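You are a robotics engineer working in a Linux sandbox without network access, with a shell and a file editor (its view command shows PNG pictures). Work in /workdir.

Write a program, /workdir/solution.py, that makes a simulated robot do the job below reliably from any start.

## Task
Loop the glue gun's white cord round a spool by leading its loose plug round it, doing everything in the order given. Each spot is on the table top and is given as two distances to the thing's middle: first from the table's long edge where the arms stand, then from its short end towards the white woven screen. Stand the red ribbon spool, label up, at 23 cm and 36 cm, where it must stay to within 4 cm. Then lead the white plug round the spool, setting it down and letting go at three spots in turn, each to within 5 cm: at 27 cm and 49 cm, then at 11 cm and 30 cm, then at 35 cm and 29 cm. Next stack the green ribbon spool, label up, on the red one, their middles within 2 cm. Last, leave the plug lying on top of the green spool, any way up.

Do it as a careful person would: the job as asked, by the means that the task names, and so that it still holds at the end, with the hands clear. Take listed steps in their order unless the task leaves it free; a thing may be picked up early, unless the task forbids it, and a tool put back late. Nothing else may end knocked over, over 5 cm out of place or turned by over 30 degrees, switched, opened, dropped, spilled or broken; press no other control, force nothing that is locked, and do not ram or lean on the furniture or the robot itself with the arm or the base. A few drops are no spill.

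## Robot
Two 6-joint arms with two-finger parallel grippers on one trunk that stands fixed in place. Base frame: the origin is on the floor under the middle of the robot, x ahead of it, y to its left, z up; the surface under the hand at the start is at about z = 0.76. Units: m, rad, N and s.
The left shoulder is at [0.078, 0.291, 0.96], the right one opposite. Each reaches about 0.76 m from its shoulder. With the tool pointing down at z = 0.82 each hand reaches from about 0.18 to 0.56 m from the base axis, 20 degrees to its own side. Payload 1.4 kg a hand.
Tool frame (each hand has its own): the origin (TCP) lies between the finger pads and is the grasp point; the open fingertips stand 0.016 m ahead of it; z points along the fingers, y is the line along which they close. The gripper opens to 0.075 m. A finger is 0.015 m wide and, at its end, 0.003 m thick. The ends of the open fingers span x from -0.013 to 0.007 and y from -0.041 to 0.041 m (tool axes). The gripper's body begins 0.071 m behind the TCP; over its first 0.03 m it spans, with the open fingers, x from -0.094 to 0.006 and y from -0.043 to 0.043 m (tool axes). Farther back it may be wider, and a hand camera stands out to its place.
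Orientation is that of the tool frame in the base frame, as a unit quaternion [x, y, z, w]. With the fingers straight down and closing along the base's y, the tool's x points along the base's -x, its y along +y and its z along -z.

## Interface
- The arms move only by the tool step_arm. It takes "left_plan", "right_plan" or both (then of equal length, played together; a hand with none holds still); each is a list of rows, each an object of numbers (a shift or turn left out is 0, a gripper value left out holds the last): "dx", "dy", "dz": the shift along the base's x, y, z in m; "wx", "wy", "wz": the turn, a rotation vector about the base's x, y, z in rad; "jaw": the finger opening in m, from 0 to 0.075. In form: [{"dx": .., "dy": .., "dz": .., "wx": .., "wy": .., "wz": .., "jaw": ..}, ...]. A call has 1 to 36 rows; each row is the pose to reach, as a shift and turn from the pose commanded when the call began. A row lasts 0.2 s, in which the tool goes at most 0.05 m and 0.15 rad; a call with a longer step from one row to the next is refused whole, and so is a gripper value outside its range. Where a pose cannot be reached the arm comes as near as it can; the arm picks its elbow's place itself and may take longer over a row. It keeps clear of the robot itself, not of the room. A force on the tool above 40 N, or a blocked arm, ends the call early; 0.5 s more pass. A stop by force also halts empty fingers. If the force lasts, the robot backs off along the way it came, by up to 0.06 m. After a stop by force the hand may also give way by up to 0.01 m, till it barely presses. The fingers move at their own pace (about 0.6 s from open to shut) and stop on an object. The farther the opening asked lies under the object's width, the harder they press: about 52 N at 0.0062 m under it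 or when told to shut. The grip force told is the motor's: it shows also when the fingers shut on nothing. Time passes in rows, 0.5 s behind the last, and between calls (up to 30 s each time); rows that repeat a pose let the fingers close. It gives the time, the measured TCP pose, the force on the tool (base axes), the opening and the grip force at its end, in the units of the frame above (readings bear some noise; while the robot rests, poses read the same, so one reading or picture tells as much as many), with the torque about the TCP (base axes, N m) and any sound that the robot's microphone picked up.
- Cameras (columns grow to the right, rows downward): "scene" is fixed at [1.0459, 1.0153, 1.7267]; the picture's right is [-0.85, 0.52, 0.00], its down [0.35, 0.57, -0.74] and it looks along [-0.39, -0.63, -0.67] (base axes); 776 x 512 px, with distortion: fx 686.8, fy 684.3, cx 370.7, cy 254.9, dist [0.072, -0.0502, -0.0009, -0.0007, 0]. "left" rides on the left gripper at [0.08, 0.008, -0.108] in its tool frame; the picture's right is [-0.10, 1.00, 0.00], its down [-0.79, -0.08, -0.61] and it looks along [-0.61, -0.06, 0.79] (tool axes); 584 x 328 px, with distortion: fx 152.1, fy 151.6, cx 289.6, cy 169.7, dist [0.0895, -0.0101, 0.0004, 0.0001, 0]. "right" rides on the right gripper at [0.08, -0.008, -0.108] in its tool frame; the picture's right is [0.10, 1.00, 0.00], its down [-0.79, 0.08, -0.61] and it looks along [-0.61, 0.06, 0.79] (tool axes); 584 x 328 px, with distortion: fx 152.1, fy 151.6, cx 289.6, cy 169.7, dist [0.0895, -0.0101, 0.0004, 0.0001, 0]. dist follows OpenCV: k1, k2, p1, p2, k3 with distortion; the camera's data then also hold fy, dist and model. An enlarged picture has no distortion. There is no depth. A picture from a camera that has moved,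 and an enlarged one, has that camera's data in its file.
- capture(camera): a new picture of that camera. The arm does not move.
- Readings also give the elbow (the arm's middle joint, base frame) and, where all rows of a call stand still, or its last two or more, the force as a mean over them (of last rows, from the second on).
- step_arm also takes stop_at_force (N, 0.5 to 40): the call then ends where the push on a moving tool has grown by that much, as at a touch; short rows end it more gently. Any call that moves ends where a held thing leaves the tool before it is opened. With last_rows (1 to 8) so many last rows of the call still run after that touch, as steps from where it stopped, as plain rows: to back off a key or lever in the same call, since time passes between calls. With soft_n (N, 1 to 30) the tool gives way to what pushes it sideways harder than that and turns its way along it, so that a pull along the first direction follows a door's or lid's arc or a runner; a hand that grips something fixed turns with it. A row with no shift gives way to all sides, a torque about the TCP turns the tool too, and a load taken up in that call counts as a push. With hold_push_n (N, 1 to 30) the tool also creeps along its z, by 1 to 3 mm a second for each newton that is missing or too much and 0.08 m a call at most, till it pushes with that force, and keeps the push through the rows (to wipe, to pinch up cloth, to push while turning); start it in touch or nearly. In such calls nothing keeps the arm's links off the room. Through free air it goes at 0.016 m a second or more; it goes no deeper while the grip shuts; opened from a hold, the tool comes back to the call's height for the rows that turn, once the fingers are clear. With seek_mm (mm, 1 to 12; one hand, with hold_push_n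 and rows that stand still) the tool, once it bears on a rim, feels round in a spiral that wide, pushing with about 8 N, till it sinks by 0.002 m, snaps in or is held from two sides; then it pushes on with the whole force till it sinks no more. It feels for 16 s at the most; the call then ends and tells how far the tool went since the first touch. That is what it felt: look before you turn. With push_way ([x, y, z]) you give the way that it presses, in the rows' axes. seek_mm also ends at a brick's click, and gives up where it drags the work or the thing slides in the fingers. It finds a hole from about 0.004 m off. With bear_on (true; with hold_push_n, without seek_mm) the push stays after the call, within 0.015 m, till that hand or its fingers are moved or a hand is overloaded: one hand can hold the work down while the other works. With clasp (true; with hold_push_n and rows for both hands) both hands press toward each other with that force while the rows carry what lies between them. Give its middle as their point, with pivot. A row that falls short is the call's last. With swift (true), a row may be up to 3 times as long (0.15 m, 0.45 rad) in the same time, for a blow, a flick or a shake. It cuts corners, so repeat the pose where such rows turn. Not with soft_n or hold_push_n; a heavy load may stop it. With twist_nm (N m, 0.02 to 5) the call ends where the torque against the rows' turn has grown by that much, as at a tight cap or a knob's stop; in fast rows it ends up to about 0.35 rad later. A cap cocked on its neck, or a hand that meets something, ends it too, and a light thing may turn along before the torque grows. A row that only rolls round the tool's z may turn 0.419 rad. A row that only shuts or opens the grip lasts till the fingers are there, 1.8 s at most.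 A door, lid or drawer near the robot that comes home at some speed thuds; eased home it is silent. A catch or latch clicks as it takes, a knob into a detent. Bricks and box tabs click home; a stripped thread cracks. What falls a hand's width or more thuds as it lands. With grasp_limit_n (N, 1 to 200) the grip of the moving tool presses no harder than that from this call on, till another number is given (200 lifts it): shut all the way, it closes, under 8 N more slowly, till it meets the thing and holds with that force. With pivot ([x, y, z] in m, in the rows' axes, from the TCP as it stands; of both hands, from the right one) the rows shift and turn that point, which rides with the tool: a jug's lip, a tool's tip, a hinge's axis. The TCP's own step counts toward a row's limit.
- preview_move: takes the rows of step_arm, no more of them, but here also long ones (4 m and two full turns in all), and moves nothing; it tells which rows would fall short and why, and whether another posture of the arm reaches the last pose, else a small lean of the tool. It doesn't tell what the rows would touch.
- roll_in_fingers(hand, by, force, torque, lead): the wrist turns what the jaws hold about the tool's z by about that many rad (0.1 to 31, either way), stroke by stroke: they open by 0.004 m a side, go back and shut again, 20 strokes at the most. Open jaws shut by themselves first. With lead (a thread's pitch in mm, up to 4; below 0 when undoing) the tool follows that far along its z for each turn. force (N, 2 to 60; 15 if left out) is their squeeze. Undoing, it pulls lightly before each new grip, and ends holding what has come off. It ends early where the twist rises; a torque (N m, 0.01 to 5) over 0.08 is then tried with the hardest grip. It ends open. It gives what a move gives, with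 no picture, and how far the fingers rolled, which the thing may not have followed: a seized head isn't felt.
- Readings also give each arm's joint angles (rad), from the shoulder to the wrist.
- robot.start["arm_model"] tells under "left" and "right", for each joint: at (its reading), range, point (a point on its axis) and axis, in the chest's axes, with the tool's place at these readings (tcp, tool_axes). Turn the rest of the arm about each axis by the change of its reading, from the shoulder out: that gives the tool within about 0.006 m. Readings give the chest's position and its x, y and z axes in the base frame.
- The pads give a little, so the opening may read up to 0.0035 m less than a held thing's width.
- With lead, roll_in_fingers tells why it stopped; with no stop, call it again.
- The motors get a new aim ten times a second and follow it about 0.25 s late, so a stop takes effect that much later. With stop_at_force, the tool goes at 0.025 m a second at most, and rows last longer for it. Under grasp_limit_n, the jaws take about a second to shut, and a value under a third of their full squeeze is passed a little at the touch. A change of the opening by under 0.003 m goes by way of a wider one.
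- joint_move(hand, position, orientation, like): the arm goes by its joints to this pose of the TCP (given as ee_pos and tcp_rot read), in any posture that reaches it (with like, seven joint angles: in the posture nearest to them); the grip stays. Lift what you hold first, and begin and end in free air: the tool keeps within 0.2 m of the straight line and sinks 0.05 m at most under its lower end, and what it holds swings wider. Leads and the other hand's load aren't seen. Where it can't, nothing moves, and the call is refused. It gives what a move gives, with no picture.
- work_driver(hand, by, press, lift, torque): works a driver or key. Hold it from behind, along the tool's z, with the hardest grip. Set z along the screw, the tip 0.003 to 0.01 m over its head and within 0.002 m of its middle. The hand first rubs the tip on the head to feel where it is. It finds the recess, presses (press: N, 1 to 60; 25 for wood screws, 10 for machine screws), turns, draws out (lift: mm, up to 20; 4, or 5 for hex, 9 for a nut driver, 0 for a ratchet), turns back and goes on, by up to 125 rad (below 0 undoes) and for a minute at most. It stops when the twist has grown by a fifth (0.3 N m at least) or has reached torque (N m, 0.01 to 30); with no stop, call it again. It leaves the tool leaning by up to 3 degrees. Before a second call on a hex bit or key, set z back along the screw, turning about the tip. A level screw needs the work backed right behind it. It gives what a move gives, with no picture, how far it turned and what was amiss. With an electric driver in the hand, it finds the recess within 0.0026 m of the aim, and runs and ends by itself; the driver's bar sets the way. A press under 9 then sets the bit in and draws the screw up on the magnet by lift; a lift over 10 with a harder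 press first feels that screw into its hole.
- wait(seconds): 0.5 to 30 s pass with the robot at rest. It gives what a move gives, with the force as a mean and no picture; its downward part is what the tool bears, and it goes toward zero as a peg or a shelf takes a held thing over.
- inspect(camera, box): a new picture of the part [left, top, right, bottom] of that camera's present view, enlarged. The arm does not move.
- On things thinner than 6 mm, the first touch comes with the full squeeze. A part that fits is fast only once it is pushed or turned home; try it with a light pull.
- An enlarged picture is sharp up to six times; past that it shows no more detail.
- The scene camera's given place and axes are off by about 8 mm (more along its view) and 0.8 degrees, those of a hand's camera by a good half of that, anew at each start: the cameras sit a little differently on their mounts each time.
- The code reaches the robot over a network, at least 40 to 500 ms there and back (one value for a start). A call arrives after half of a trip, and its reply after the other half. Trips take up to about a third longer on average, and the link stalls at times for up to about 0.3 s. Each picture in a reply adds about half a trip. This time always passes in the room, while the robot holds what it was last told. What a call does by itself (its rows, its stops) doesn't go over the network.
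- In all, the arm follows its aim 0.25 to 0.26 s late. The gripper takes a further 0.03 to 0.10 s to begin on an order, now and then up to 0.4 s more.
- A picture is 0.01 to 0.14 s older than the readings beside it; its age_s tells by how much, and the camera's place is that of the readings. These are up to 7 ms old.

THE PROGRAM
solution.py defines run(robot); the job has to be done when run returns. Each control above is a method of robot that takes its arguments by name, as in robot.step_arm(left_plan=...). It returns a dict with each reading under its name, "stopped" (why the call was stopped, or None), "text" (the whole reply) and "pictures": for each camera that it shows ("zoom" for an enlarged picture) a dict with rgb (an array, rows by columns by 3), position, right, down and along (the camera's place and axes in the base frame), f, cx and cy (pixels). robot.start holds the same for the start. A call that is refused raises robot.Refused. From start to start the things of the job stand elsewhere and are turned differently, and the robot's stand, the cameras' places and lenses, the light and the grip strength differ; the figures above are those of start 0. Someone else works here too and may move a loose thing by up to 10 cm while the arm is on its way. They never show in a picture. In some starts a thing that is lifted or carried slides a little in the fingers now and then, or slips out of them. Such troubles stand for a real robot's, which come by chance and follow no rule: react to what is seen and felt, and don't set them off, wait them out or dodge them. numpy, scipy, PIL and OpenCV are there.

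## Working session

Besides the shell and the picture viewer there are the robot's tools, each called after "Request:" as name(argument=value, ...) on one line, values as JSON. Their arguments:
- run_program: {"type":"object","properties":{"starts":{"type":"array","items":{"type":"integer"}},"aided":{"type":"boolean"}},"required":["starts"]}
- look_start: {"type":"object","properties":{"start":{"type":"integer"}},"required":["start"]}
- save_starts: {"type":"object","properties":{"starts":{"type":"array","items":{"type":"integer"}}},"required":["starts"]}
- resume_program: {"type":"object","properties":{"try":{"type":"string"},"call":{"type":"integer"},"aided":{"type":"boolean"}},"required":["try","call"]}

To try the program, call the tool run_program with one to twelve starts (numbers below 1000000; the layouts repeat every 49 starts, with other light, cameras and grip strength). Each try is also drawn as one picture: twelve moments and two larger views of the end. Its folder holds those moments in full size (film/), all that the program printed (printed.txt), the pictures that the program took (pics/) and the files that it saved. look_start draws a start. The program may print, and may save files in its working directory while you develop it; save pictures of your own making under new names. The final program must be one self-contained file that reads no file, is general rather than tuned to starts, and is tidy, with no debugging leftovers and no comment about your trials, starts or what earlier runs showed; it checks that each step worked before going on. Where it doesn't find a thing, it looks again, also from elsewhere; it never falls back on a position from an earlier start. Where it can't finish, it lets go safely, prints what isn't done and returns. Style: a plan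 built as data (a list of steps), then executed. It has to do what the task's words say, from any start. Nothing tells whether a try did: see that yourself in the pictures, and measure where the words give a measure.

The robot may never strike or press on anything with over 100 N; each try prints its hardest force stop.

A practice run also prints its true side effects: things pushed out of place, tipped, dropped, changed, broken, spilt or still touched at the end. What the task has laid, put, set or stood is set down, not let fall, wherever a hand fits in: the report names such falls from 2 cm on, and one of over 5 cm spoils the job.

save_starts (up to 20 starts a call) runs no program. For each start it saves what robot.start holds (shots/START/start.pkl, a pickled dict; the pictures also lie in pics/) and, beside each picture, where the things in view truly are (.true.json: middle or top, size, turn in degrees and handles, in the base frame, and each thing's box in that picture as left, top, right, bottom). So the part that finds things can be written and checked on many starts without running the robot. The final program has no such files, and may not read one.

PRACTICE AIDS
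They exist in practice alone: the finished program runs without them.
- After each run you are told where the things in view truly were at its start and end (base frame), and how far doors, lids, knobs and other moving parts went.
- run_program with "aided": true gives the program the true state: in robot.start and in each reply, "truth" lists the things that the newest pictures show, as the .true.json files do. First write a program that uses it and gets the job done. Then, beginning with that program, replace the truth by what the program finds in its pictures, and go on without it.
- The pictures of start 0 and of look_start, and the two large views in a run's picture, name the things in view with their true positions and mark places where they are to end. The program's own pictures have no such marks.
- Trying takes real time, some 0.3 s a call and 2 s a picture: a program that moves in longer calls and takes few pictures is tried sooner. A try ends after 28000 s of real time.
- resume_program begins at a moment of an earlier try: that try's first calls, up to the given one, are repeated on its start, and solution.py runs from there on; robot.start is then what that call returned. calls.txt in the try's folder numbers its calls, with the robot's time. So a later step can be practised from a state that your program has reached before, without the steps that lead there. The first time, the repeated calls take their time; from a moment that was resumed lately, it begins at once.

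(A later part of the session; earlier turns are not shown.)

Request:
run_program(starts=[820015,820017,820021,820027,820032,820037,820040,820044,820001,820004,820007,820012])

```text
start 820015: the program ran to its end; ended at 715 s after 363 calls; force stops 0; side effects: none; picture: runs/051_start820015/film.png
truly, at the start (base frame, m): ribbon spool middle [0.499, -0.042, 0.777], turned 89.0 degrees; craft table far end top [0.55, 0.23, 0.76], turned 0.0 degrees; glue gun plug middle [0.61, -0.019, 0.78], turned 156.0 degrees; craft table top [0.66, -0.5, 0.76], turned 0.0 degrees; ribbon spool middle [0.334, -0.108, 0.777], turned 39.0 degrees; small wooden block middle [0.33, -0.33, 0.765], turned 0.0 degrees; small wooden block middle [0.25, -0.33, 0.765], turned 0.0 degrees; craft adhesive tube middle [0.52, -0.23, 0.771], turned 90.0 degrees; small wooden block middle [0.41, -0.33, 0.765], turned 0.0 degrees; adhesive tube cap middle [0.582, -0.23, 0.779], turned 90.0 degrees; wooden plaque middle [0.55, -0.33, 0.767], turned 0.0 degrees; small wooden block middle [0.45, -0.41, 0.765], turned 0.0 degrees; candle holder middle [0.318, -0.506, 0.822], turned 0.0 degrees; round glass plate middle [0.32, -0.51, 0.762], turned 0.0 degrees; wooden slat middle [0.723, -0.13, 0.773], turned 90.0 degrees
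truly, at the end (base frame, m): ribbon spool middle [0.43, 0.102, 0.777], turned 105.0 degrees; craft table far end top [0.55, 0.23, 0.76], turned 0.0 degrees; glue gun plug middle [0.433, 0.1, 0.844], turned 155.0 degrees; craft table top [0.66, -0.5, 0.76], turned 0.0 degrees; ribbon spool middle [0.435, 0.1, 0.811], turned 90.0 degrees; candle holder middle [0.318, -0.506, 0.822], turned 0.0 degrees; small wooden block middle [0.25, -0.33, 0.765], turned 0.0 degrees; round glass plate middle [0.32, -0.51, 0.762], turned 0.0 degrees; small wooden block middle [0.33, -0.33, 0.765], turned 0.0 degrees; small wooden block middle [0.41, -0.33, 0.765], turned 0.0 degrees; small wooden block middle [0.45, -0.41, 0.765], turned 0.0 degrees; square base board middle [0.545, -0.47, 0.766], turned 0.0 degrees; wooden plaque middle [0.55, -0.33, 0.767], turned 0.0 degrees; craft adhesive tube middle [0.52, -0.23, 0.771], turned 90.0 degrees; wooden slat middle [0.237, -0.82, 0.773], turned 90.0 degrees; wooden slat middle [0.286, -0.82, 0.773], turned 90.0 degrees
truly, parts that move: loaded glue stick slides from 0 (shut) to 134 (open) mm: 0 at the start, 0 to 0 on the way, 0 at the end; glue gun stand turns from 0 (shut) to 120 (open) degrees: -0 at the start, -0 to -0 on the way, -0 at the end; glue gun trigger turns from 0 (shut) to 20 (open) degrees: -0 at the start, -0 to -0 on the way, -0 at the end
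Done: check how the hand cameras sit.
Done: measure the table.
Done: find the spools and the plug.
Done: stand the green spool between the hands, seen 0.3 cm off.
Done: match the hands' measures.
Done: stand the green spool out of the cord's way, seen 0.3 cm off.
Done: stand the red spool at its spot, seen 0.3 cm off.
Done: lead the plug to the first spot, seen 0.4 cm off.
Done: lead the plug to the second spot, seen 1.6 cm off.
Done: lead the plug to the third spot, seen 1.5 cm off.
Done: stack the green spool on the red one, seen 0.2 cm off.
Done: lay the plug on the green spool.

start 820017: the program ran to its end; ended at 680 s after 357 calls; force stops 0; side effects: none; picture: runs/051_start820017/film.png
truly, at the start (base frame, m): ribbon spool middle [0.496, -0.04, 0.777], turned -137.0 degrees; craft table far end top [0.6, 0.23, 0.76], turned 0.0 degrees; glue gun plug middle [0.708, -0.009, 0.78], turned -27.0 degrees; craft table top [0.71, -0.5, 0.76], turned 0.0 degrees; ribbon spool middle [0.321, -0.125, 0.777], turned -177.0 degrees; small wooden block middle [0.3, -0.33, 0.765], turned 0.0 degrees; small wooden block middle [0.38, -0.33, 0.765], turned 0.0 degrees; small wooden block middle [0.46, -0.33, 0.765], turned 0.0 degrees; craft adhesive tube middle [0.57, -0.23, 0.771], turned 90.0 degrees; adhesive tube cap middle [0.632, -0.23, 0.779], turned 90.0 degrees; small wooden block middle [0.5, -0.41, 0.765], turned 0.0 degrees; candle holder middle [0.368, -0.506, 0.822], turned 0.0 degrees; wooden plaque middle [0.6, -0.33, 0.767], turned 0.0 degrees; round glass plate middle [0.37, -0.51, 0.762], turned 0.0 degrees
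truly, at the end (base frame, m): ribbon spool middle [0.477, 0.083, 0.777], turned -126.0 degrees; craft table far end top [0.6, 0.23, 0.76], turned 0.0 degrees; glue gun plug middle [0.473, 0.071, 0.846], turned -36.0 degrees; craft table top [0.71, -0.5, 0.76], turned 0.0 degrees; ribbon spool middle [0.48, 0.081, 0.811], turned -159.0 degrees; candle holder middle [0.368, -0.506, 0.822], turned 0.0 degrees; small wooden block middle [0.3, -0.33, 0.765], turned 0.0 degrees; round glass plate middle [0.37, -0.51, 0.762], turned 0.0 degrees; small wooden block middle [0.38, -0.33, 0.765], turned 0.0 degrees; small wooden block middle [0.46, -0.33, 0.765], turned 0.0 degrees; small wooden block middle [0.5, -0.41, 0.765], turned 0.0 degrees; front screen wing middle [0.044, 0.812, 0.847], turned to 0.0 degrees (shut 0.0, open 80.0); wooden slat middle [0.287, -0.82, 0.773], turned 90.0 degrees; square base board middle [0.595, -0.47, 0.766], turned 0.0 degrees; wooden slat middle [0.336, -0.82, 0.773], turned 90.0 degrees
truly, parts that move: front screen wing turns from 0 (shut) to 80 (open) degrees: 0 at the start, 0 to 0 on the way, 0 at the end; glue gun stand turns from 0 (shut) to 120 (open) degrees: -0 at the start, -0 to -0 on the way, -0 at the end; loaded glue stick slides from 0 (shut) to 134 (open) mm: 0 at the start, 0 to 0 on the way, 0 at the end; glue gun trigger turns from 0 (shut) to 20 (open) degrees: -0 at the start, -0 to -0 on the way, -0 at the end
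Done: check how the hand cameras sit.
Done: measure the table.
Done: find the spools and the plug.
Done: stand the green spool between the hands, seen 0.3 cm off.
Done: match the hands' measures.
Done: stand the green spool out of the cord's way, seen 0.3 cm off.
Done: stand the red spool at its spot, seen 0.9 cm off.
Done: lead the plug to the first spot, seen 0.8 cm off.
Done: lead the plug to the second spot, seen 0.7 cm off.
Done: lead the plug to the third spot, seen 0.7 cm off.
Done: stack the green spool on the red one, seen 0.4 cm off.
Done: lay the plug on the green spool.

start 820021: the program ran to its end; ended at 736 s after 398 calls; force stops 0; side effects: none; picture: runs/051_start820021/film.png
truly, at the start (base frame, m): ribbon spool middle [0.446, -0.087, 0.777], turned 147.0 degrees; craft table far end top [0.55, 0.28, 0.76], turned 0.0 degrees; glue gun plug middle [0.634, -0.002, 0.78], turned -72.0 degrees; craft table top [0.66, -0.45, 0.76], turned 0.0 degrees; ribbon spool middle [0.305, -0.163, 0.777], turned 79.0 degrees; candle holder middle [0.318, -0.456, 0.822], turned 0.0 degrees; round glass plate middle [0.32, -0.46, 0.762], turned 0.0 degrees; small wooden block middle [0.25, -0.28, 0.765], turned 0.0 degrees; small wooden block middle [0.33, -0.28, 0.765], turned 0.0 degrees; small wooden block middle [0.45, -0.36, 0.765], turned 0.0 degrees; small wooden block middle [0.41, -0.28, 0.765], turned 0.0 degrees; square base board middle [0.545, -0.42, 0.766], turned 0.0 degrees; wooden slat middle [0.286, -0.77, 0.773], turned 90.0 degrees; wooden slat middle [0.237, -0.77, 0.773], turned 90.0 degrees; wooden slat middle [0.337, -0.77, 0.773], turned 90.0 degrees; paint brush middle [0.562, -0.55, 0.767], turned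 -17.0 degrees
truly, at the end (base frame, m): ribbon spool middle [0.428, 0.141, 0.777], turned 173.0 degrees; craft table far end top [0.55, 0.28, 0.76], turned 0.0 degrees; glue gun plug middle [0.44, 0.137, 0.846], turned -55.0 degrees; craft table top [0.66, -0.45, 0.76], turned 0.0 degrees; ribbon spool middle [0.431, 0.141, 0.811], turned 113.0 degrees; candle holder middle [0.318, -0.456, 0.822], turned 0.0 degrees; round glass plate middle [0.32, -0.46, 0.762], turned 0.0 degrees; small wooden block middle [0.25, -0.28, 0.765], turned 0.0 degrees; small wooden block middle [0.33, -0.28, 0.765], turned 0.0 degrees; small wooden block middle [0.45, -0.36, 0.765], turned 0.0 degrees; small wooden block middle [0.41, -0.28, 0.765], turned 0.0 degrees; wooden slat middle [0.237, -0.77, 0.773], turned 90.0 degrees; wooden slat middle [0.286, -0.77, 0.773], turned 90.0 degrees; wooden slat middle [0.337, -0.77, 0.773], turned 90.0 degrees; square base board middle [0.545, -0.42, 0.766], turned 0.0 degrees; paint brush middle [0.562, -0.55, 0.767], turned -17.0 degrees
truly, parts that move: glue gun stand turns from 0 (shut) to 120 (open) degrees: -0 at the start, -0 to -0 on the way, -0 at the end; loaded glue stick slides from 0 (shut) to 134 (open) mm: 0 at the start, 0 to 0 on the way, 0 at the end; glue gun trigger turns from 0 (shut) to 20 (open) degrees: -0 at the start, -0 to -0 on the way, -0 at the end
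Done: check how the hand cameras sit.
Done: measure the table.
Done: find the spools and the plug.
Done: stand the green spool between the hands, seen 0.1 cm off.
Done: match the hands' measures.
Done: stand the green spool out of the cord's way, seen 0.1 cm off.
Done: stand the red spool at its spot, seen 0.3 cm off.
Done: lead the plug to the first spot, seen 0.6 cm off.
Done: lead the plug to the second spot, seen 0.7 cm off.
Done: lead the plug to the third spot, seen 1.1 cm off.
Done: stack the green spool on the red one, seen 0.3 cm off.
Done: lay the plug on the green spool.

start 820027: the program ran to its end; ended at 647 s after 355 calls; force stops 0; side effects: none; picture: runs/051_start820027/film.png
truly, at the start (base frame, m): ribbon spool middle [0.472, -0.045, 0.777], turned -101.0 degrees; craft table far end top [0.55, 0.23, 0.76], turned 0.0 degrees; glue gun plug middle [0.641, -0.007, 0.78], turned -8.0 degrees; craft table top [0.66, -0.5, 0.76], turned 0.0 degrees; ribbon spool middle [0.34, -0.15, 0.777], turned -117.0 degrees; small wooden block middle [0.25, -0.33, 0.765], turned 0.0 degrees; small wooden block middle [0.33, -0.33, 0.765], turned 0.0 degrees; small wooden block middle [0.41, -0.33, 0.765], turned 0.0 degrees; craft adhesive tube middle [0.52, -0.23, 0.771], turned 90.0 degrees; adhesive tube cap middle [0.582, -0.23, 0.779], turned 90.0 degrees; small wooden block middle [0.45, -0.41, 0.765], turned 0.0 degrees; wooden plaque middle [0.55, -0.33, 0.767], turned 0.0 degrees
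truly, at the end (base frame, m): ribbon spool middle [0.431, 0.085, 0.777], turned -86.0 degrees; craft table far end top [0.55, 0.23, 0.76], turned 0.0 degrees; glue gun plug middle [0.429, 0.08, 0.846], turned -35.0 degrees; craft table top [0.66, -0.5, 0.76], turned 0.0 degrees; ribbon spool middle [0.434, 0.084, 0.811], turned -85.0 degrees; candle holder middle [0.318, -0.506, 0.822], turned 0.0 degrees; small wooden block middle [0.25, -0.33, 0.765], turned 0.0 degrees; round glass plate middle [0.32, -0.51, 0.762], turned 0.0 degrees; small wooden block middle [0.33, -0.33, 0.765], turned 0.0 degrees; small wooden block middle [0.41, -0.33, 0.765], turned 0.0 degrees; small wooden block middle [0.45, -0.41, 0.765], turned 0.0 degrees; square base board middle [0.545, -0.47, 0.766], turned 0.0 degrees; wooden plaque middle [0.55, -0.33, 0.767], turned 0.0 degrees; craft adhesive tube middle [0.52, -0.23, 0.771], turned 90.0 degrees; wooden slat middle [0.237, -0.82, 0.773], turned 90.0 degrees; wooden slat middle [0.286, -0.82, 0.773], turned 90.0 degrees
truly, parts that move: front screen wing turns from 0 (shut) to 80 (open) degrees: 0 at the start, 0 to 0 on the way, 0 at the end; glue gun stand turns from 0 (shut) to 120 (open) degrees: -0 at the start, -0 to -0 on the way, -0 at the end; glue gun trigger turns from 0 (shut) to 20 (open) degrees: -0 at the start, -0 to -0 on the way, -0 at the end; loaded glue stick slides from 0 (shut) to 134 (open) mm: 0 at the start, 0 to 0 on the way, 0 at the end; glue gun switch slides from 0 (shut) to 9 (open) mm: 9 at the start, 9 to 9 on the way, 9 at the end
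Done: check how the hand cameras sit.
Done: measure the table.
Done: find the spools and the plug.
Done: stand the green spool between the hands, seen 0.4 cm off.
Done: match the hands' measures.
Done: stand the green spool out of the cord's way, seen 0.3 cm off.
Done: stand the red spool at its spot, seen 0.4 cm off.
Done: lead the plug to the first spot, seen 0.9 cm off.
Done: lead the plug to the second spot, seen 0.4 cm off.
Done: lead the plug to the third spot, seen 1.3 cm off.
Done: stack the green spool on the red one, seen 0.6 cm off.
Done: lay the plug on the green spool.

start 820032: the program ran to its end; ended at 877 s after 445 calls; force stops 0; side effects: none; picture: runs/051_start820032/film.png
truly, at the start (base frame, m): ribbon spool middle [0.541, -0.031, 0.777], turned -70.0 degrees; craft table far end top [0.6, 0.23, 0.76], turned 0.0 degrees; glue gun plug middle [0.725, -0.005, 0.78], turned -110.0 degrees; craft table top [0.71, -0.5, 0.76], turned 0.0 degrees; ribbon spool middle [0.439, -0.094, 0.777], turned -90.0 degrees; small wooden block middle [0.3, -0.33, 0.765], turned 0.0 degrees; small wooden block middle [0.38, -0.33, 0.765], turned 0.0 degrees; small wooden block middle [0.46, -0.33, 0.765], turned 0.0 degrees; craft adhesive tube middle [0.57, -0.23, 0.771], turned 90.0 degrees; adhesive tube cap middle [0.632, -0.23, 0.779], turned 90.0 degrees; small wooden block middle [0.5, -0.41, 0.765], turned 0.0 degrees; wooden plaque middle [0.6, -0.33, 0.767], turned 0.0 degrees; candle holder middle [0.368, -0.506, 0.822], turned 0.0 degrees; round glass plate middle [0.37, -0.51, 0.762], turned 0.0 degrees
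truly, at the end (base frame, m): ribbon spool middle [0.475, 0.097, 0.777], turned -48.0 degrees; craft table far end top [0.6, 0.23, 0.76], turned 0.0 degrees; glue gun plug middle [0.468, 0.093, 0.844], turned -4.0 degrees; craft table top [0.71, -0.5, 0.76], turned 0.0 degrees; ribbon spool middle [0.477, 0.095, 0.811], turned -63.0 degrees; candle holder middle [0.368, -0.506, 0.822], turned 0.0 degrees; small wooden block middle [0.3, -0.33, 0.765], turned 0.0 degrees; round glass plate middle [0.37, -0.51, 0.762], turned 0.0 degrees; small wooden block middle [0.38, -0.33, 0.765], turned 0.0 degrees; small wooden block middle [0.46, -0.33, 0.765], turned 0.0 degrees; small wooden block middle [0.5, -0.41, 0.765], turned 0.0 degrees; front screen wing middle [0.044, 0.812, 0.847], turned to 0.0 degrees (shut 0.0, open 80.0); wooden slat middle [0.287, -0.82, 0.773], turned 90.0 degrees; wooden slat middle [0.336, -0.82, 0.773], turned 90.0 degrees; square base board middle [0.595, -0.47, 0.766], turned 0.0 degrees
truly, parts that move: front screen wing turns from 0 (shut) to 80 (open) degrees: 0 at the start, 0 to 0 on the way, 0 at the end; glue gun stand turns from 0 (shut) to 120 (open) degrees: -0 at the start, -0 to -0 on the way, -0 at the end; glue gun trigger turns from 0 (shut) to 20 (open) degrees: -0 at the start, -0 to -0 on the way, -0 at the end; loaded glue stick slides from 0 (shut) to 134 (open) mm: 0 at the start, 0 to 0 on the way, 0 at the end
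Done: check how the hand cameras sit.
Done: measure the table.
Done: find the spools and the plug.
Done: stand the green spool between the hands, seen 0.1 cm off.
Done: match the hands' measures.
Done: stand the green spool out of the cord's way, seen 0.2 cm off.
Done: stand the red spool at its spot, seen 0.3 cm off.
Done: lead the plug to the first spot, seen 0.9 cm off.
Done: lead the plug to the second spot, seen 0.6 cm off.
Done: lead the plug to the third spot, seen 1.6 cm off.
Done: stack the green spool on the red one, seen 0.4 cm off.
Done: lay the plug on the green spool.

start 820037: the program ran to its end; ended at 595 s after 373 calls; force stops 0; side effects: none; picture: runs/051_start820037/film.png
truly, at the start (base frame, m): ribbon spool middle [0.491, -0.063, 0.777], turned 71.0 degrees; craft table far end top [0.5, 0.23, 0.76], turned 0.0 degrees; glue gun plug middle [0.577, -0.016, 0.78], turned 112.0 degrees; craft table top [0.61, -0.5, 0.76], turned 0.0 degrees; ribbon spool middle [0.311, -0.229, 0.777], turned 146.0 degrees; craft adhesive tube middle [0.47, -0.23, 0.771], turned 90.0 degrees; small wooden block middle [0.28, -0.33, 0.765], turned 0.0 degrees; small wooden block middle [0.36, -0.33, 0.765], turned 0.0 degrees; small wooden block middle [0.2, -0.33, 0.765], turned 0.0 degrees; adhesive tube cap middle [0.532, -0.23, 0.779], turned 90.0 degrees; wooden plaque middle [0.5, -0.33, 0.767], turned 0.0 degrees; small wooden block middle [0.4, -0.41, 0.765], turned 0.0 degrees; candle holder middle [0.268, -0.506, 0.822], turned 0.0 degrees; round glass plate middle [0.27, -0.51, 0.762], turned 0.0 degrees; wooden slat middle [0.673, -0.13, 0.773], turned 90.0 degrees
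truly, at the end (base frame, m): ribbon spool middle [0.383, 0.081, 0.777], turned 80.0 degrees; craft table far end top [0.5, 0.23, 0.76], turned 0.0 degrees; glue gun plug middle [0.387, 0.082, 0.846], turned 103.0 degrees; craft table top [0.61, -0.5, 0.76], turned 0.0 degrees; ribbon spool middle [0.384, 0.078, 0.811], turned -168.0 degrees; candle holder middle [0.268, -0.506, 0.822], turned 0.0 degrees; round glass plate middle [0.27, -0.51, 0.762], turned 0.0 degrees; small wooden block middle [0.2, -0.33, 0.765], turned 0.0 degrees; small wooden block middle [0.28, -0.33, 0.765], turned 0.0 degrees; small wooden block middle [0.36, -0.33, 0.765], turned 0.0 degrees; small wooden block middle [0.4, -0.41, 0.765], turned 0.0 degrees; square base board middle [0.495, -0.47, 0.766], turned 0.0 degrees; wooden plaque middle [0.5, -0.33, 0.767], turned 0.0 degrees; craft adhesive tube middle [0.47, -0.23, 0.771], turned 90.0 degrees; paint brush middle [0.512, -0.6, 0.767], turned -17.0 degrees; stir stick middle [0.488, -0.678, 0.761], turned 14.0 degrees
truly, parts that move: glue gun stand turns from 0 (shut) to 120 (open) degrees: -0 at the start, -0 to -0 on the way, -0 at the end; glue gun trigger turns from 0 (shut) to 20 (open) degrees: -0 at the start, -0 to -0 on the way, -0 at the end; loaded glue stick slides from 0 (shut) to 134 (open) mm: 0 at the start, 0 to 0 on the way, 0 at the end
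Done: check how the hand cameras sit.
Done: measure the table.
Done: find the spools and the plug.
Done: stand the green spool between the hands, seen 0.3 cm off.
Done: match the hands' measures.
Done: stand the green spool out of the cord's way, seen 0.2 cm off.
Done: stand the red spool at its spot, seen 0.5 cm off.
Done: lead the plug to the first spot, seen 1.6 cm off.
Done: lead the plug to the second spot, seen 0.4 cm off.
Done: lead the plug to the third spot, seen 0.3 cm off.
Done: stack the green spool on the red one, seen 0.3 cm off.
Done: lay the plug on the green spool.

start 820040: the program ran to its end; ended at 712 s after 380 calls; force stops 0; side effects: none; picture: runs/051_start820040/film.png
truly, at the start (base frame, m): ribbon spool middle [0.59, -0.093, 0.777], turned 81.0 degrees; craft table far end top [0.6, 0.28, 0.76], turned 0.0 degrees; glue gun plug middle [0.7, 0.026, 0.779], turned 140.0 degrees; craft table top [0.71, -0.45, 0.76], turned 0.0 degrees; ribbon spool middle [0.363, -0.173, 0.777], turned -176.0 degrees; small wooden block middle [0.3, -0.28, 0.765], turned 0.0 degrees; small wooden block middle [0.38, -0.28, 0.765], turned 0.0 degrees; small wooden block middle [0.46, -0.28, 0.765], turned 0.0 degrees; candle holder middle [0.368, -0.456, 0.822], turned 0.0 degrees; craft adhesive tube middle [0.57, -0.18, 0.771], turned 90.0 degrees; small wooden block middle [0.5, -0.36, 0.765], turned 0.0 degrees; round glass plate middle [0.37, -0.46, 0.762], turned 0.0 degrees; adhesive tube cap middle [0.632, -0.18, 0.779], turned 90.0 degrees; wooden plaque middle [0.6, -0.28, 0.767], turned 0.0 degrees
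truly, at the end (base frame, m): ribbon spool middle [0.478, 0.133, 0.777], turned 107.0 degrees; craft table far end top [0.6, 0.28, 0.76], turned 0.0 degrees; glue gun plug middle [0.49, 0.14, 0.849], turned 158.0 degrees; craft table top [0.71, -0.45, 0.76], turned 0.0 degrees; ribbon spool middle [0.486, 0.132, 0.811], turned -165.0 degrees; candle holder middle [0.368, -0.456, 0.822], turned 0.0 degrees; round glass plate middle [0.37, -0.46, 0.762], turned 0.0 degrees; small wooden block middle [0.3, -0.28, 0.765], turned 0.0 degrees; small wooden block middle [0.38, -0.28, 0.765], turned 0.0 degrees; small wooden block middle [0.46, -0.28, 0.765], turned 0.0 degrees; small wooden block middle [0.5, -0.36, 0.765], turned 0.0 degrees; wooden slat middle [0.287, -0.77, 0.773], turned 90.0 degrees; wooden slat middle [0.336, -0.77, 0.773], turned 90.0 degrees; wooden slat middle [0.387, -0.77, 0.773], turned 90.0 degrees; square base board middle [0.595, -0.42, 0.766], turned 0.0 degrees
truly, parts that move: glue gun stand turns from 0 (shut) to 120 (open) degrees: -0 at the start, -0 to -0 on the way, -0 at the end; loaded glue stick slides from 0 (shut) to 134 (open) mm: 0 at the start, 0 to 0 on the way, 0 at the end; glue gun trigger turns from 0 (shut) to 20 (open) degrees: -0 at the start, -0 to -0 on the way, -0 at the end
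Done: check how the hand cameras sit.
Done: measure the table.
Done: find the spools and the plug.
Done: stand the green spool between the hands, seen 0.2 cm off.
Done: match the hands' measures.
Done: stand the green spool out of the cord's way, seen 0.4 cm off.
Done: stand the red spool at its spot, seen 0.2 cm off.
Done: lead the plug to the first spot, seen 1.9 cm off.
Done: lead the plug to the second spot, seen 0.6 cm off.
Done: lead the plug to the third spot, seen 1.5 cm off.
Done: stack the green spool on the red one, seen 0.7 cm off.
Done: lay the plug on the green spool.

start 820044: the program ran to its end; ended at 610 s after 375 calls; force stops 0; side effects: none; picture: runs/051_start820044/film.png
truly, at the start (base frame, m): ribbon spool middle [0.468, -0.078, 0.777], turned -56.0 degrees; craft table far end top [0.55, 0.23, 0.76], turned 0.0 degrees; glue gun plug middle [0.562, -0.021, 0.78], turned -151.0 degrees; craft table top [0.66, -0.5, 0.76], turned 0.0 degrees; ribbon spool middle [0.31, -0.137, 0.777], turned 158.0 degrees; small wooden block middle [0.33, -0.33, 0.765], turned 0.0 degrees; small wooden block middle [0.25, -0.33, 0.765], turned 0.0 degrees; small wooden block middle [0.41, -0.33, 0.765], turned 0.0 degrees; craft adhesive tube middle [0.52, -0.23, 0.771], turned 90.0 degrees; adhesive tube cap middle [0.582, -0.23, 0.779], turned 90.0 degrees; wooden plaque middle [0.55, -0.33, 0.767], turned 0.0 degrees; small wooden block middle [0.45, -0.41, 0.765], turned 0.0 degrees; candle holder middle [0.318, -0.506, 0.822], turned 0.0 degrees; round glass plate middle [0.32, -0.51, 0.762], turned 0.0 degrees
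truly, at the end (base frame, m): ribbon spool middle [0.439, 0.076, 0.777], turned -41.0 degrees; craft table far end top [0.55, 0.23, 0.76], turned 0.0 degrees; glue gun plug middle [0.435, 0.078, 0.845], turned -156.0 degrees; craft table top [0.66, -0.5, 0.76], turned 0.0 degrees; ribbon spool middle [0.437, 0.076, 0.811], turned -131.0 degrees; candle holder middle [0.318, -0.506, 0.822], turned 0.0 degrees; small wooden block middle [0.25, -0.33, 0.765], turned 0.0 degrees; round glass plate middle [0.32, -0.51, 0.762], turned 0.0 degrees; small wooden block middle [0.33, -0.33, 0.765], turned 0.0 degrees; small wooden block middle [0.41, -0.33, 0.765], turned 0.0 degrees; small wooden block middle [0.45, -0.41, 0.765], turned 0.0 degrees; square base board middle [0.545, -0.47, 0.766], turned 0.0 degrees; wooden plaque middle [0.55, -0.33, 0.767], turned 0.0 degrees; craft adhesive tube middle [0.52, -0.23, 0.771], turned 90.0 degrees; wooden slat middle [0.237, -0.82, 0.773], turned 90.0 degrees; front screen wing middle [-0.006, 0.812, 0.847], turned to 0.0 degrees (shut 0.0, open 80.0)
truly, parts that move: front screen wing turns from 0 (shut) to 80 (open) degrees: 0 at the start, 0 to 0 on the way, 0 at the end; loaded glue stick slides from 0 (shut) to 134 (open) mm: 0 at the start, 0 to 0 on the way, 0 at the end; glue gun stand turns from 0 (shut) to 120 (open) degrees: -0 at the start, -0 to -0 on the way, -0 at the end; glue gun trigger turns from 0 (shut) to 20 (open) degrees: -0 at the start, -0 to -0 on the way, -0 at the end
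Done: check how the hand cameras sit.
Done: measure the table.
Done: find the spools and the plug.
Done: stand the green spool between the hands, seen 0.3 cm off.
Done: match the hands' measures.
Done: stand the green spool out of the cord's way, seen 0.1 cm off.
Done: stand the red spool at its spot, seen 0.3 cm off.
Done: lead the plug to the first spot, seen 0.9 cm off.
Done: lead the plug to the second spot, seen 2.0 cm off.
Done: lead the plug to the third spot, seen 1.0 cm off.
Done: stack the green spool on the red one, seen 0.7 cm off.
Done: lay the plug on the green spool.

start 820001: the program ran to its end; ended at 717 s after 430 calls; force stops 0; side effects: none; picture: runs/051_start820001/film.png
truly, at the start (base frame, m): ribbon spool middle [0.608, -0.104, 0.777], turned 130.0 degrees; craft table far end top [0.6, 0.23, 0.76], turned 0.0 degrees; glue gun plug middle [0.704, -0.02, 0.78], turned -109.0 degrees; craft table top [0.71, -0.5, 0.76], turned 0.0 degrees; ribbon spool middle [0.397, -0.202, 0.777], turned -167.0 degrees; small wooden block middle [0.38, -0.33, 0.765], turned 0.0 degrees; small wooden block middle [0.3, -0.33, 0.765], turned 0.0 degrees; small wooden block middle [0.46, -0.33, 0.765], turned 0.0 degrees; craft adhesive tube middle [0.57, -0.23, 0.771], turned 90.0 degrees; small wooden block middle [0.5, -0.41, 0.765], turned 0.0 degrees; candle holder middle [0.368, -0.506, 0.822], turned 0.0 degrees; adhesive tube cap middle [0.632, -0.23, 0.779], turned 90.0 degrees; wooden plaque middle [0.6, -0.33, 0.767], turned 0.0 degrees; round glass plate middle [0.37, -0.51, 0.762], turned 0.0 degrees; square base board middle [0.595, -0.47, 0.766], turned 0.0 degrees
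truly, at the end (base frame, m): ribbon spool middle [0.484, 0.087, 0.777], turned 148.0 degrees; craft table far end top [0.6, 0.23, 0.76], turned 0.0 degrees; glue gun plug middle [0.482, 0.088, 0.847], turned -102.0 degrees; craft table top [0.71, -0.5, 0.76], turned 0.0 degrees; ribbon spool middle [0.491, 0.086, 0.811], turned -129.0 degrees; candle holder middle [0.368, -0.506, 0.822], turned 0.0 degrees; small wooden block middle [0.3, -0.33, 0.765], turned 0.0 degrees; round glass plate middle [0.37, -0.51, 0.762], turned 0.0 degrees; small wooden block middle [0.38, -0.33, 0.765], turned 0.0 degrees; small wooden block middle [0.46, -0.33, 0.765], turned 0.0 degrees; small wooden block middle [0.5, -0.41, 0.765], turned 0.0 degrees; front screen wing middle [0.044, 0.812, 0.847], turned to 0.0 degrees (shut 0.0, open 80.0); wooden slat middle [0.287, -0.82, 0.773], turned 90.0 degrees; square base board middle [0.595, -0.47, 0.766], turned 0.0 degrees; wooden slat middle [0.336, -0.82, 0.773], turned 90.0 degrees
truly, parts that move: front screen wing turns from 0 (shut) to 80 (open) degrees: 0 at the start, 0 to 0 on the way, 0 at the end; loaded glue stick slides from 0 (shut) to 134 (open) mm: 0 at the start, 0 to 0 on the way, 0 at the end; glue gun stand turns from 0 (shut) to 120 (open) degrees: -0 at the start, -0 to -0 on the way, -0 at the end; glue gun trigger turns from 0 (shut) to 20 (open) degrees: -0 at the start, -0 to -0 on the way, -0 at the end
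Done: check how the hand cameras sit.
Done: measure the table.
Done: find the spools and the plug.
Done: stand the green spool between the hands, seen 0.3 cm off.
Done: match the hands' measures.
Done: stand the green spool out of the cord's way, seen 0.4 cm off.
Done: stand the red spool at its spot, seen 0.2 cm off.
Done: lead the plug to the first spot, seen 1.2 cm off.
Done: lead the plug to the second spot, seen 1.7 cm off.
Done: lead the plug to the third spot, seen 1.3 cm off.
Done: stack the green spool on the red one, seen 0.3 cm off.
Done: lay the plug on the green spool.

start 820004: the program ran to its end; ended at 602 s after 347 calls; force stops 0; side effects: none; picture: runs/051_start820004/film.png
truly, at the start (base frame, m): ribbon spool middle [0.455, -0.075, 0.777], turned 46.0 degrees; craft table far end top [0.55, 0.23, 0.76], turned 0.0 degrees; glue gun plug middle [0.624, -0.039, 0.78], turned 99.0 degrees; craft table top [0.66, -0.5, 0.76], turned 0.0 degrees; ribbon spool middle [0.287, -0.216, 0.777], turned -116.0 degrees; small wooden block middle [0.25, -0.33, 0.765], turned 0.0 degrees; small wooden block middle [0.33, -0.33, 0.765], turned 0.0 degrees; small wooden block middle [0.41, -0.33, 0.765], turned 0.0 degrees; craft adhesive tube middle [0.52, -0.23, 0.771], turned 90.0 degrees; adhesive tube cap middle [0.582, -0.23, 0.779], turned 90.0 degrees; small wooden block middle [0.45, -0.41, 0.765], turned 0.0 degrees; candle holder middle [0.318, -0.506, 0.822], turned 0.0 degrees; wooden plaque middle [0.55, -0.33, 0.767], turned 0.0 degrees; round glass plate middle [0.32, -0.51, 0.762], turned 0.0 degrees
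truly, at the end (base frame, m): ribbon spool middle [0.424, 0.096, 0.777], turned 62.0 degrees; craft table far end top [0.55, 0.23, 0.76], turned 0.0 degrees; glue gun plug middle [0.432, 0.091, 0.846], turned 88.0 degrees; craft table top [0.66, -0.5, 0.76], turned 0.0 degrees; ribbon spool middle [0.427, 0.094, 0.811], turned -109.0 degrees; candle holder middle [0.318, -0.506, 0.822], turned 0.0 degrees; round glass plate middle [0.32, -0.51, 0.762], turned 0.0 degrees; small wooden block middle [0.25, -0.33, 0.765], turned 0.0 degrees; small wooden block middle [0.33, -0.33, 0.765], turned 0.0 degrees; small wooden block middle [0.41, -0.33, 0.765], turned 0.0 degrees; small wooden block middle [0.45, -0.41, 0.765], turned 0.0 degrees; square base board middle [0.545, -0.47, 0.766], turned 0.0 degrees; wooden plaque middle [0.55, -0.33, 0.767], turned 0.0 degrees; wooden slat middle [0.237, -0.82, 0.773], turned 90.0 degrees; craft adhesive tube middle [0.52, -0.23, 0.771], turned 90.0 degrees; wooden slat middle [0.286, -0.82, 0.773], turned 90.0 degrees
truly, parts that move: glue gun stand turns from 0 (shut) to 120 (open) degrees: -0 at the start, -0 to -0 on the way, -0 at the end; glue gun trigger turns from 0 (shut) to 20 (open) degrees: -0 at the start, -0 to -0 on the way, -0 at the end; loaded glue stick slides from 0 (shut) to 134 (open) mm: 0 at the start, 0 to 0 on the way, 0 at the end
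Done: check how the hand cameras sit.
Done: measure the table.
Done: find the spools and the plug.
Done: stand the green spool between the hands, seen 0.1 cm off.
Done: match the hands' measures.
Done: stand the green spool out of the cord's way, seen 0.4 cm off.
Done: stand the red spool at its spot, seen 0.3 cm off.
Done: lead the plug to the first spot, seen 0.4 cm off.
Done: lead the plug to the second spot, seen 0.7 cm off.
Done: lead the plug to the third spot, seen 0.6 cm off.
Done: stack the green spool on the red one, seen 0.3 cm off.
Done: lay the plug on the green spool.

start 820007: the program ran to its end; ended at 637 s after 371 calls; force stops 0; side effects: none; picture: runs/051_start820007/film.png
truly, at the start (base frame, m): ribbon spool middle [0.594, -0.035, 0.777], turned 90.0 degrees; craft table far end top [0.6, 0.28, 0.76], turned 0.0 degrees; glue gun plug middle [0.682, 0.038, 0.78], turned -57.0 degrees; craft table top [0.71, -0.45, 0.76], turned 0.0 degrees; ribbon spool middle [0.333, -0.103, 0.777], turned -96.0 degrees; small wooden block middle [0.3, -0.28, 0.765], turned 0.0 degrees; small wooden block middle [0.38, -0.28, 0.765], turned 0.0 degrees; small wooden block middle [0.46, -0.28, 0.765], turned 0.0 degrees; craft adhesive tube middle [0.57, -0.18, 0.771], turned 90.0 degrees; candle holder middle [0.368, -0.456, 0.822], turned 0.0 degrees; small wooden block middle [0.5, -0.36, 0.765], turned 0.0 degrees; adhesive tube cap middle [0.632, -0.18, 0.779], turned 90.0 degrees
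truly, at the end (base frame, m): ribbon spool middle [0.478, 0.127, 0.777], turned 110.0 degrees; craft table far end top [0.6, 0.28, 0.76], turned 0.0 degrees; glue gun plug middle [0.469, 0.12, 0.845], turned -66.0 degrees; craft table top [0.71, -0.45, 0.76], turned 0.0 degrees; ribbon spool middle [0.478, 0.124, 0.811], turned -93.0 degrees; candle holder middle [0.368, -0.456, 0.822], turned 0.0 degrees; round glass plate middle [0.37, -0.46, 0.762], turned 0.0 degrees; small wooden block middle [0.3, -0.28, 0.765], turned 0.0 degrees; small wooden block middle [0.38, -0.28, 0.765], turned 0.0 degrees; small wooden block middle [0.46, -0.28, 0.765], turned 0.0 degrees; small wooden block middle [0.5, -0.36, 0.765], turned 0.0 degrees; wooden slat middle [0.287, -0.77, 0.773], turned 90.0 degrees; wooden slat middle [0.336, -0.77, 0.773], turned 90.0 degrees; wooden slat middle [0.387, -0.77, 0.773], turned 90.0 degrees; square base board middle [0.595, -0.42, 0.766], turned 0.0 degrees
truly, parts that move: glue gun stand turns from 0 (shut) to 120 (open) degrees: -0 at the start, -0 to -0 on the way, -0 at the end; glue gun trigger turns from 0 (shut) to 20 (open) degrees: -0 at the start, -0 to -0 on the way, -0 at the end; loaded glue stick slides from 0 (shut) to 134 (open) mm: 0 at the start, 0 to 0 on the way, 0 at the end; glue gun switch slides from 0 (shut) to 9 (open) mm: 9 at the start, 9 to 9 on the way, 9 at the end
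Done: check how the hand cameras sit.
Done: measure the table.
Done: find the spools and the plug.
Done: stand the green spool between the hands, seen 0.3 cm off.
Done: match the hands' measures.
Done: stand the green spool out of the cord's way, seen 0.3 cm off.
Done: stand the red spool at its spot, seen 0.3 cm off.
Done: lead the plug to the first spot, seen 1.5 cm off.
Done: lead the plug to the second spot, seen 1.4 cm off.
Done: lead the plug to the third spot, seen 0.4 cm off.
Done: stack the green spool on the red one, seen 0.8 cm off.
Done: lay the plug on the green spool.

start 820012: the program ran to its end; ended at 617 s after 363 calls; force stops 0; side effects: none; picture: runs/051_start820012/film.png
truly, at the start (base frame, m): ribbon spool middle [0.454, -0.065, 0.777], turned 169.0 degrees; craft table far end top [0.55, 0.23, 0.76], turned 0.0 degrees; glue gun plug middle [0.539, -0.005, 0.78], turned -172.0 degrees; craft table top [0.66, -0.5, 0.76], turned 0.0 degrees; ribbon spool middle [0.369, -0.222, 0.777], turned 136.0 degrees; small wooden block middle [0.33, -0.33, 0.765], turned 0.0 degrees; small wooden block middle [0.41, -0.33, 0.765], turned 0.0 degrees; small wooden block middle [0.25, -0.33, 0.765], turned 0.0 degrees; craft adhesive tube middle [0.52, -0.23, 0.771], turned 90.0 degrees; adhesive tube cap middle [0.582, -0.23, 0.779], turned 90.0 degrees; small wooden block middle [0.45, -0.41, 0.765], turned 0.0 degrees; wooden plaque middle [0.55, -0.33, 0.767], turned 0.0 degrees; candle holder middle [0.318, -0.506, 0.822], turned 0.0 degrees; round glass plate middle [0.32, -0.51, 0.762], turned 0.0 degrees; square base board middle [0.545, -0.47, 0.766], turned 0.0 degrees; wooden slat middle [0.723, -0.13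, 0.773], turned 90.0 degrees
truly, at the end (base frame, m): ribbon spool middle [0.429, 0.077, 0.777], turned -174.0 degrees; craft table far end top [0.55, 0.23, 0.76], turned 0.0 degrees; glue gun plug middle [0.421, 0.085, 0.845], turned -170.0 degrees; craft table top [0.66, -0.5, 0.76], turned 0.0 degrees; ribbon spool middle [0.427, 0.077, 0.811], turned 179.0 degrees; candle holder middle [0.318, -0.506, 0.822], turned 0.0 degrees; round glass plate middle [0.32, -0.51, 0.762], turned 0.0 degrees; small wooden block middle [0.25, -0.33, 0.765], turned 0.0 degrees; small wooden block middle [0.33, -0.33, 0.765], turned 0.0 degrees; small wooden block middle [0.41, -0.33, 0.765], turned 0.0 degrees; small wooden block middle [0.45, -0.41, 0.765], turned 0.0 degrees; square base board middle [0.545, -0.47, 0.766], turned 0.0 degrees; wooden plaque middle [0.55, -0.33, 0.767], turned 0.0 degrees; wooden slat middle [0.237, -0.82, 0.773], turned 90.0 degrees; wooden slat middle [0.286, -0.82, 0.773], turned 90.0 degrees; craft adhesive tube middle [0.52, -0.23, 0.771], turned 90.0 degrees
truly, parts that move: glue gun stand turns from 0 (shut) to 120 (open) degrees: -0 at the start, -0 to -0 on the way, -0 at the end; glue gun trigger turns from 0 (shut) to 20 (open) degrees: -0 at the start, -0 to -0 on the way, -0 at the end; loaded glue stick slides from 0 (shut) to 134 (open) mm: 0 at the start, 0 to 0 on the way, 0 at the end; glue gun switch slides from 0 (shut) to 9 (open) mm: 9 at the start, 9 to 9 on the way, 9 at the end; front screen wing turns from 0 (shut) to 80 (open) degrees: 0 at the start, 0 to 0 on the way, 0 at the end
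Done: check how the hand cameras sit.
Done: measure the table.
Done: find the spools and the plug.
Done: stand the green spool between the hands, seen 0.3 cm off.
Done: match the hands' measures.
Done: stand the green spool out of the cord's way, seen 0.2 cm off.
Done: stand the red spool at its spot, seen 0.1 cm off.
Done: lead the plug to the first spot, seen 1.2 cm off.
Done: lead the plug to the second spot, seen 0.2 cm off.
Done: lead the plug to the third spot, seen 0.8 cm off.
Done: stack the green spool on the red one, seen 0.5 cm off.
Done: lay the plug on the green spool.
```

```bash
cd /workdir && cmp solution.py solution_v42.py && echo same && wc -l solution.py && ls runs | tail -15 && grep -n "rays" solution.py
```

```text
same
1456 solution.py
050_start820045
050_start820047
050_start820048
051_start820001
051_start820004
051_start820007
051_start820012
051_start820015
051_start820017
051_start820021
051_start820027
051_start820032
051_start820037
051_start820040
051_start820044
94:    def rays(self, pixels):
550:    bearing, pitch, yaw, roll = np.broadcast_arrays(bearing, pitch, yaw, roll)
902:        pos = point - np.einsum("nij,jn->ni", rots, np.broadcast_arrays(ahead, side, 0.096))
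```

View /workdir/runs/051_start820032/film.png

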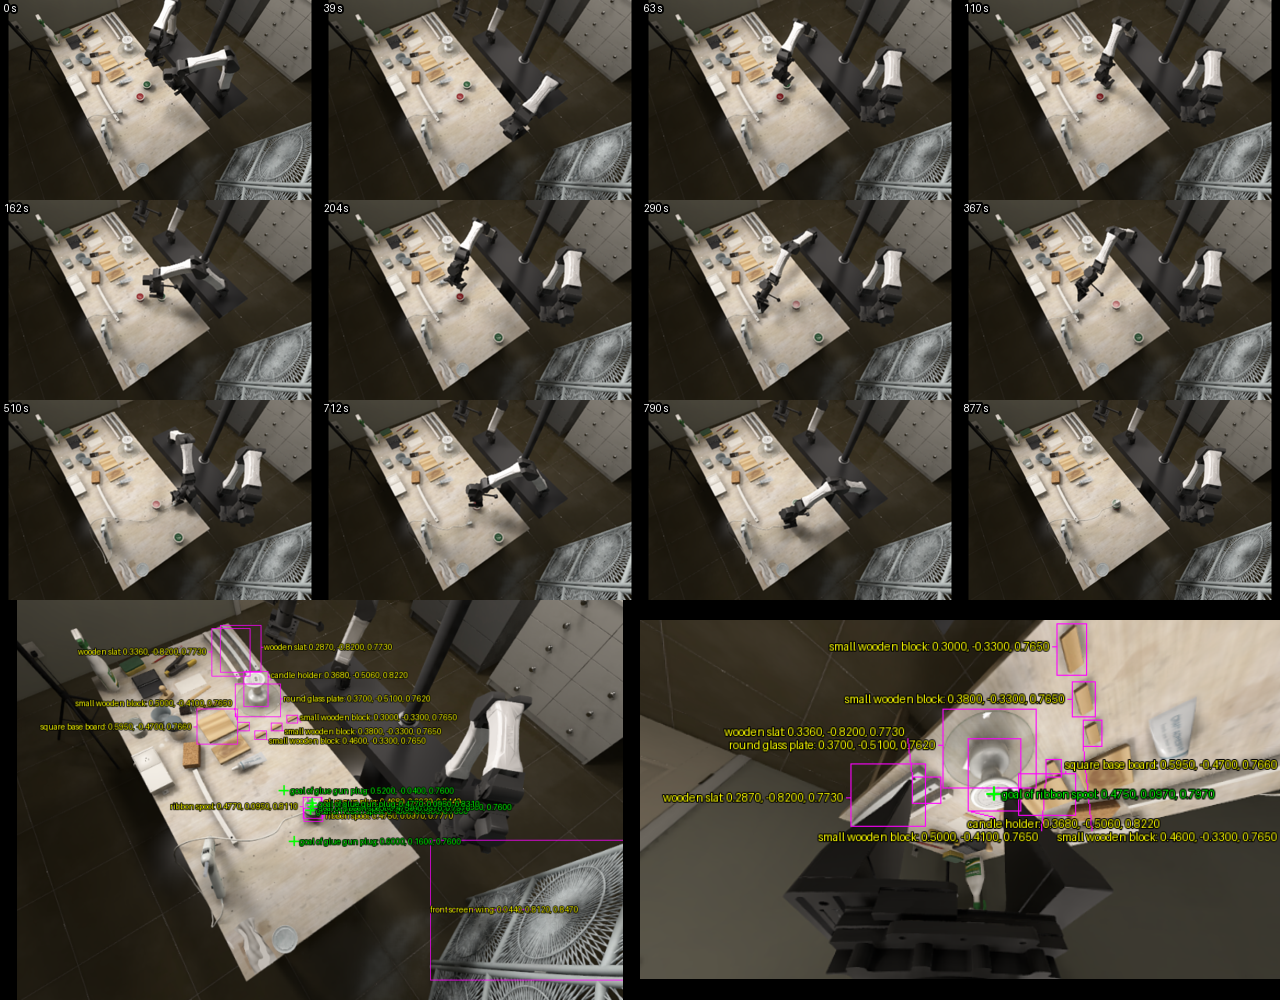

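```bash
cd /workdir && ls && ls src dev && wc -l src/* && cat build.sh final.py && cat runs/051_start820032/printed.txt | tail -20 && ls runs/051_start820032 runs/051_start820032/film
```

```text
build.sh
dev
final.py
pics
runs
shots
solution.py
solution_v30.py
solution_v38.py
solution_v39.py
solution_v42.py
src
src_v20
src_v24
src_v26
src_v29
src_v32
src_v33
src_v35
src_v39
src_v40
src_v41
src_v42
start0
sur
dev:
a.png
b.png
bench.pkl
bias.py
br2.py
brief.py
c_plug_old.py
cal.py
cal2.py
cam.py
cand.pkl
cand.py
cord.py
cross.py
cross2.py
ed.py
el0.py
el1.py
el2.py
elbase.pkl
elset.pkl
exp1.py
exp2.py
exp3.py
exp4.py
exp5.py
exp6.py
exp7.py
far.py
far2.py
fd.py
feat.pkl
feat.py
fits.py
fp.py
fs.py
g1.py
g2.py
gr.py
gz.py
h1.py
h2.py
h3.py
hang.out
hang.py
hang2.py
ih.py
ih2.pkl
ih2.py
ihset.pkl
ihset.py
kin.py
lay.py
lay2.py
lay3.py
lay4.py
lay5.py
lay6.py
learn.py
lib0.py
lib1.py
lib2.py
loop1.py
m0.png
m1.png
m2.png
m2.py
m3.png
mean.py
mk.py
mont.py
off.py
off2.py
old18.py
pb.py
pb2.py
ph.py
pk.py
plugset.py
probe.py
ps.py
push.py
reach.py
rec.py
ref.pkl
resume.py
room.py
room2.py
s0_left.png
s0_right.png
s0_scene.png
s1.py
sb.py
sb2.py
sb3.py
sb4.py
sc.py
sh1.py
sh2.py
sh3.pkl
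sh3.py
sh4.py
sheet.py
sp.py
spres.pkl
spset.pkl
spset.py
stages.py
t.py
tb.py
top.py
top2.pkl
top2.py
top_new.pkl
top_old.pkl
tp.py
tp2.py
tp3.py
tp4.py
tp5.py
truthplug.py
ts.py
tv.py
whole.py
x.py
x2.py
x3.py
zb.py

src:
a_head.py
b_view.py
c_plug.py
d_arm.py
e_job.py
   63 src/a_head.py
  230 src/b_view.py
  243 src/c_plug.py
  286 src/d_arm.py
  659 src/e_job.py
 1481 total
#!/bin/bash
# usage: build.sh dev/expN.py
cd /workdir
cat src/a_head.py src/b_view.py $(ls src/c_*.py 2>/dev/null) src/d_arm.py src/e_job.py dev/rec.py "$@" > solution.py
python3 -c "import ast;ast.parse(open('solution.py').read())"
"""Builds the tidy solution.py from src/."""
import re, ast
parts = []
for f in ("a_head", "b_view", "c_plug", "d_arm", "e_job"):
    text = open(f"/workdir/src/{f}.py").read()
    lines = [l for l in text.split("\n") if not re.match(r"\s*note\w*\(", l) and not l.rstrip().endswith("# DEV")]
    parts.append("\n".join(lines).strip("\n"))
out = "\n\n\n".join(parts) + "\n"
ast.parse(out)
assert "note" not in out and "DEV" not in out
open("/workdir/solution.py", "w").write(out)
print(len(out.split("\n")), "lines; longest", max(map(len, out.split("\n"))))
Done: check how the hand cameras sit.
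Done: measure the table.
Done: find the spools and the plug.
Done: stand the green spool between the hands, seen 0.1 cm off.
Done: match the hands' measures.
Done: stand the green spool out of the cord's way, seen 0.2 cm off.
Done: stand the red spool at its spot, seen 0.3 cm off.
Done: lead the plug to the first spot, seen 0.9 cm off.
Done: lead the plug to the second spot, seen 0.6 cm off.
Done: lead the plug to the third spot, seen 1.6 cm off.
Done: stack the green spool on the red one, seen 0.4 cm off.
Done: lay the plug on the green spool.
runs/051_start820032:
calls.txt
film
film.png
pics
printed.txt
solution.py

runs/051_start820032/film:
00_0s.png
01_39s.png
02_63s.png
03_110s.png
04_162s.png
05_204s.png
06_290s.png
07_367s.png
08_510s.png
09_712s.png
10_790s.png
11_877s.png
```

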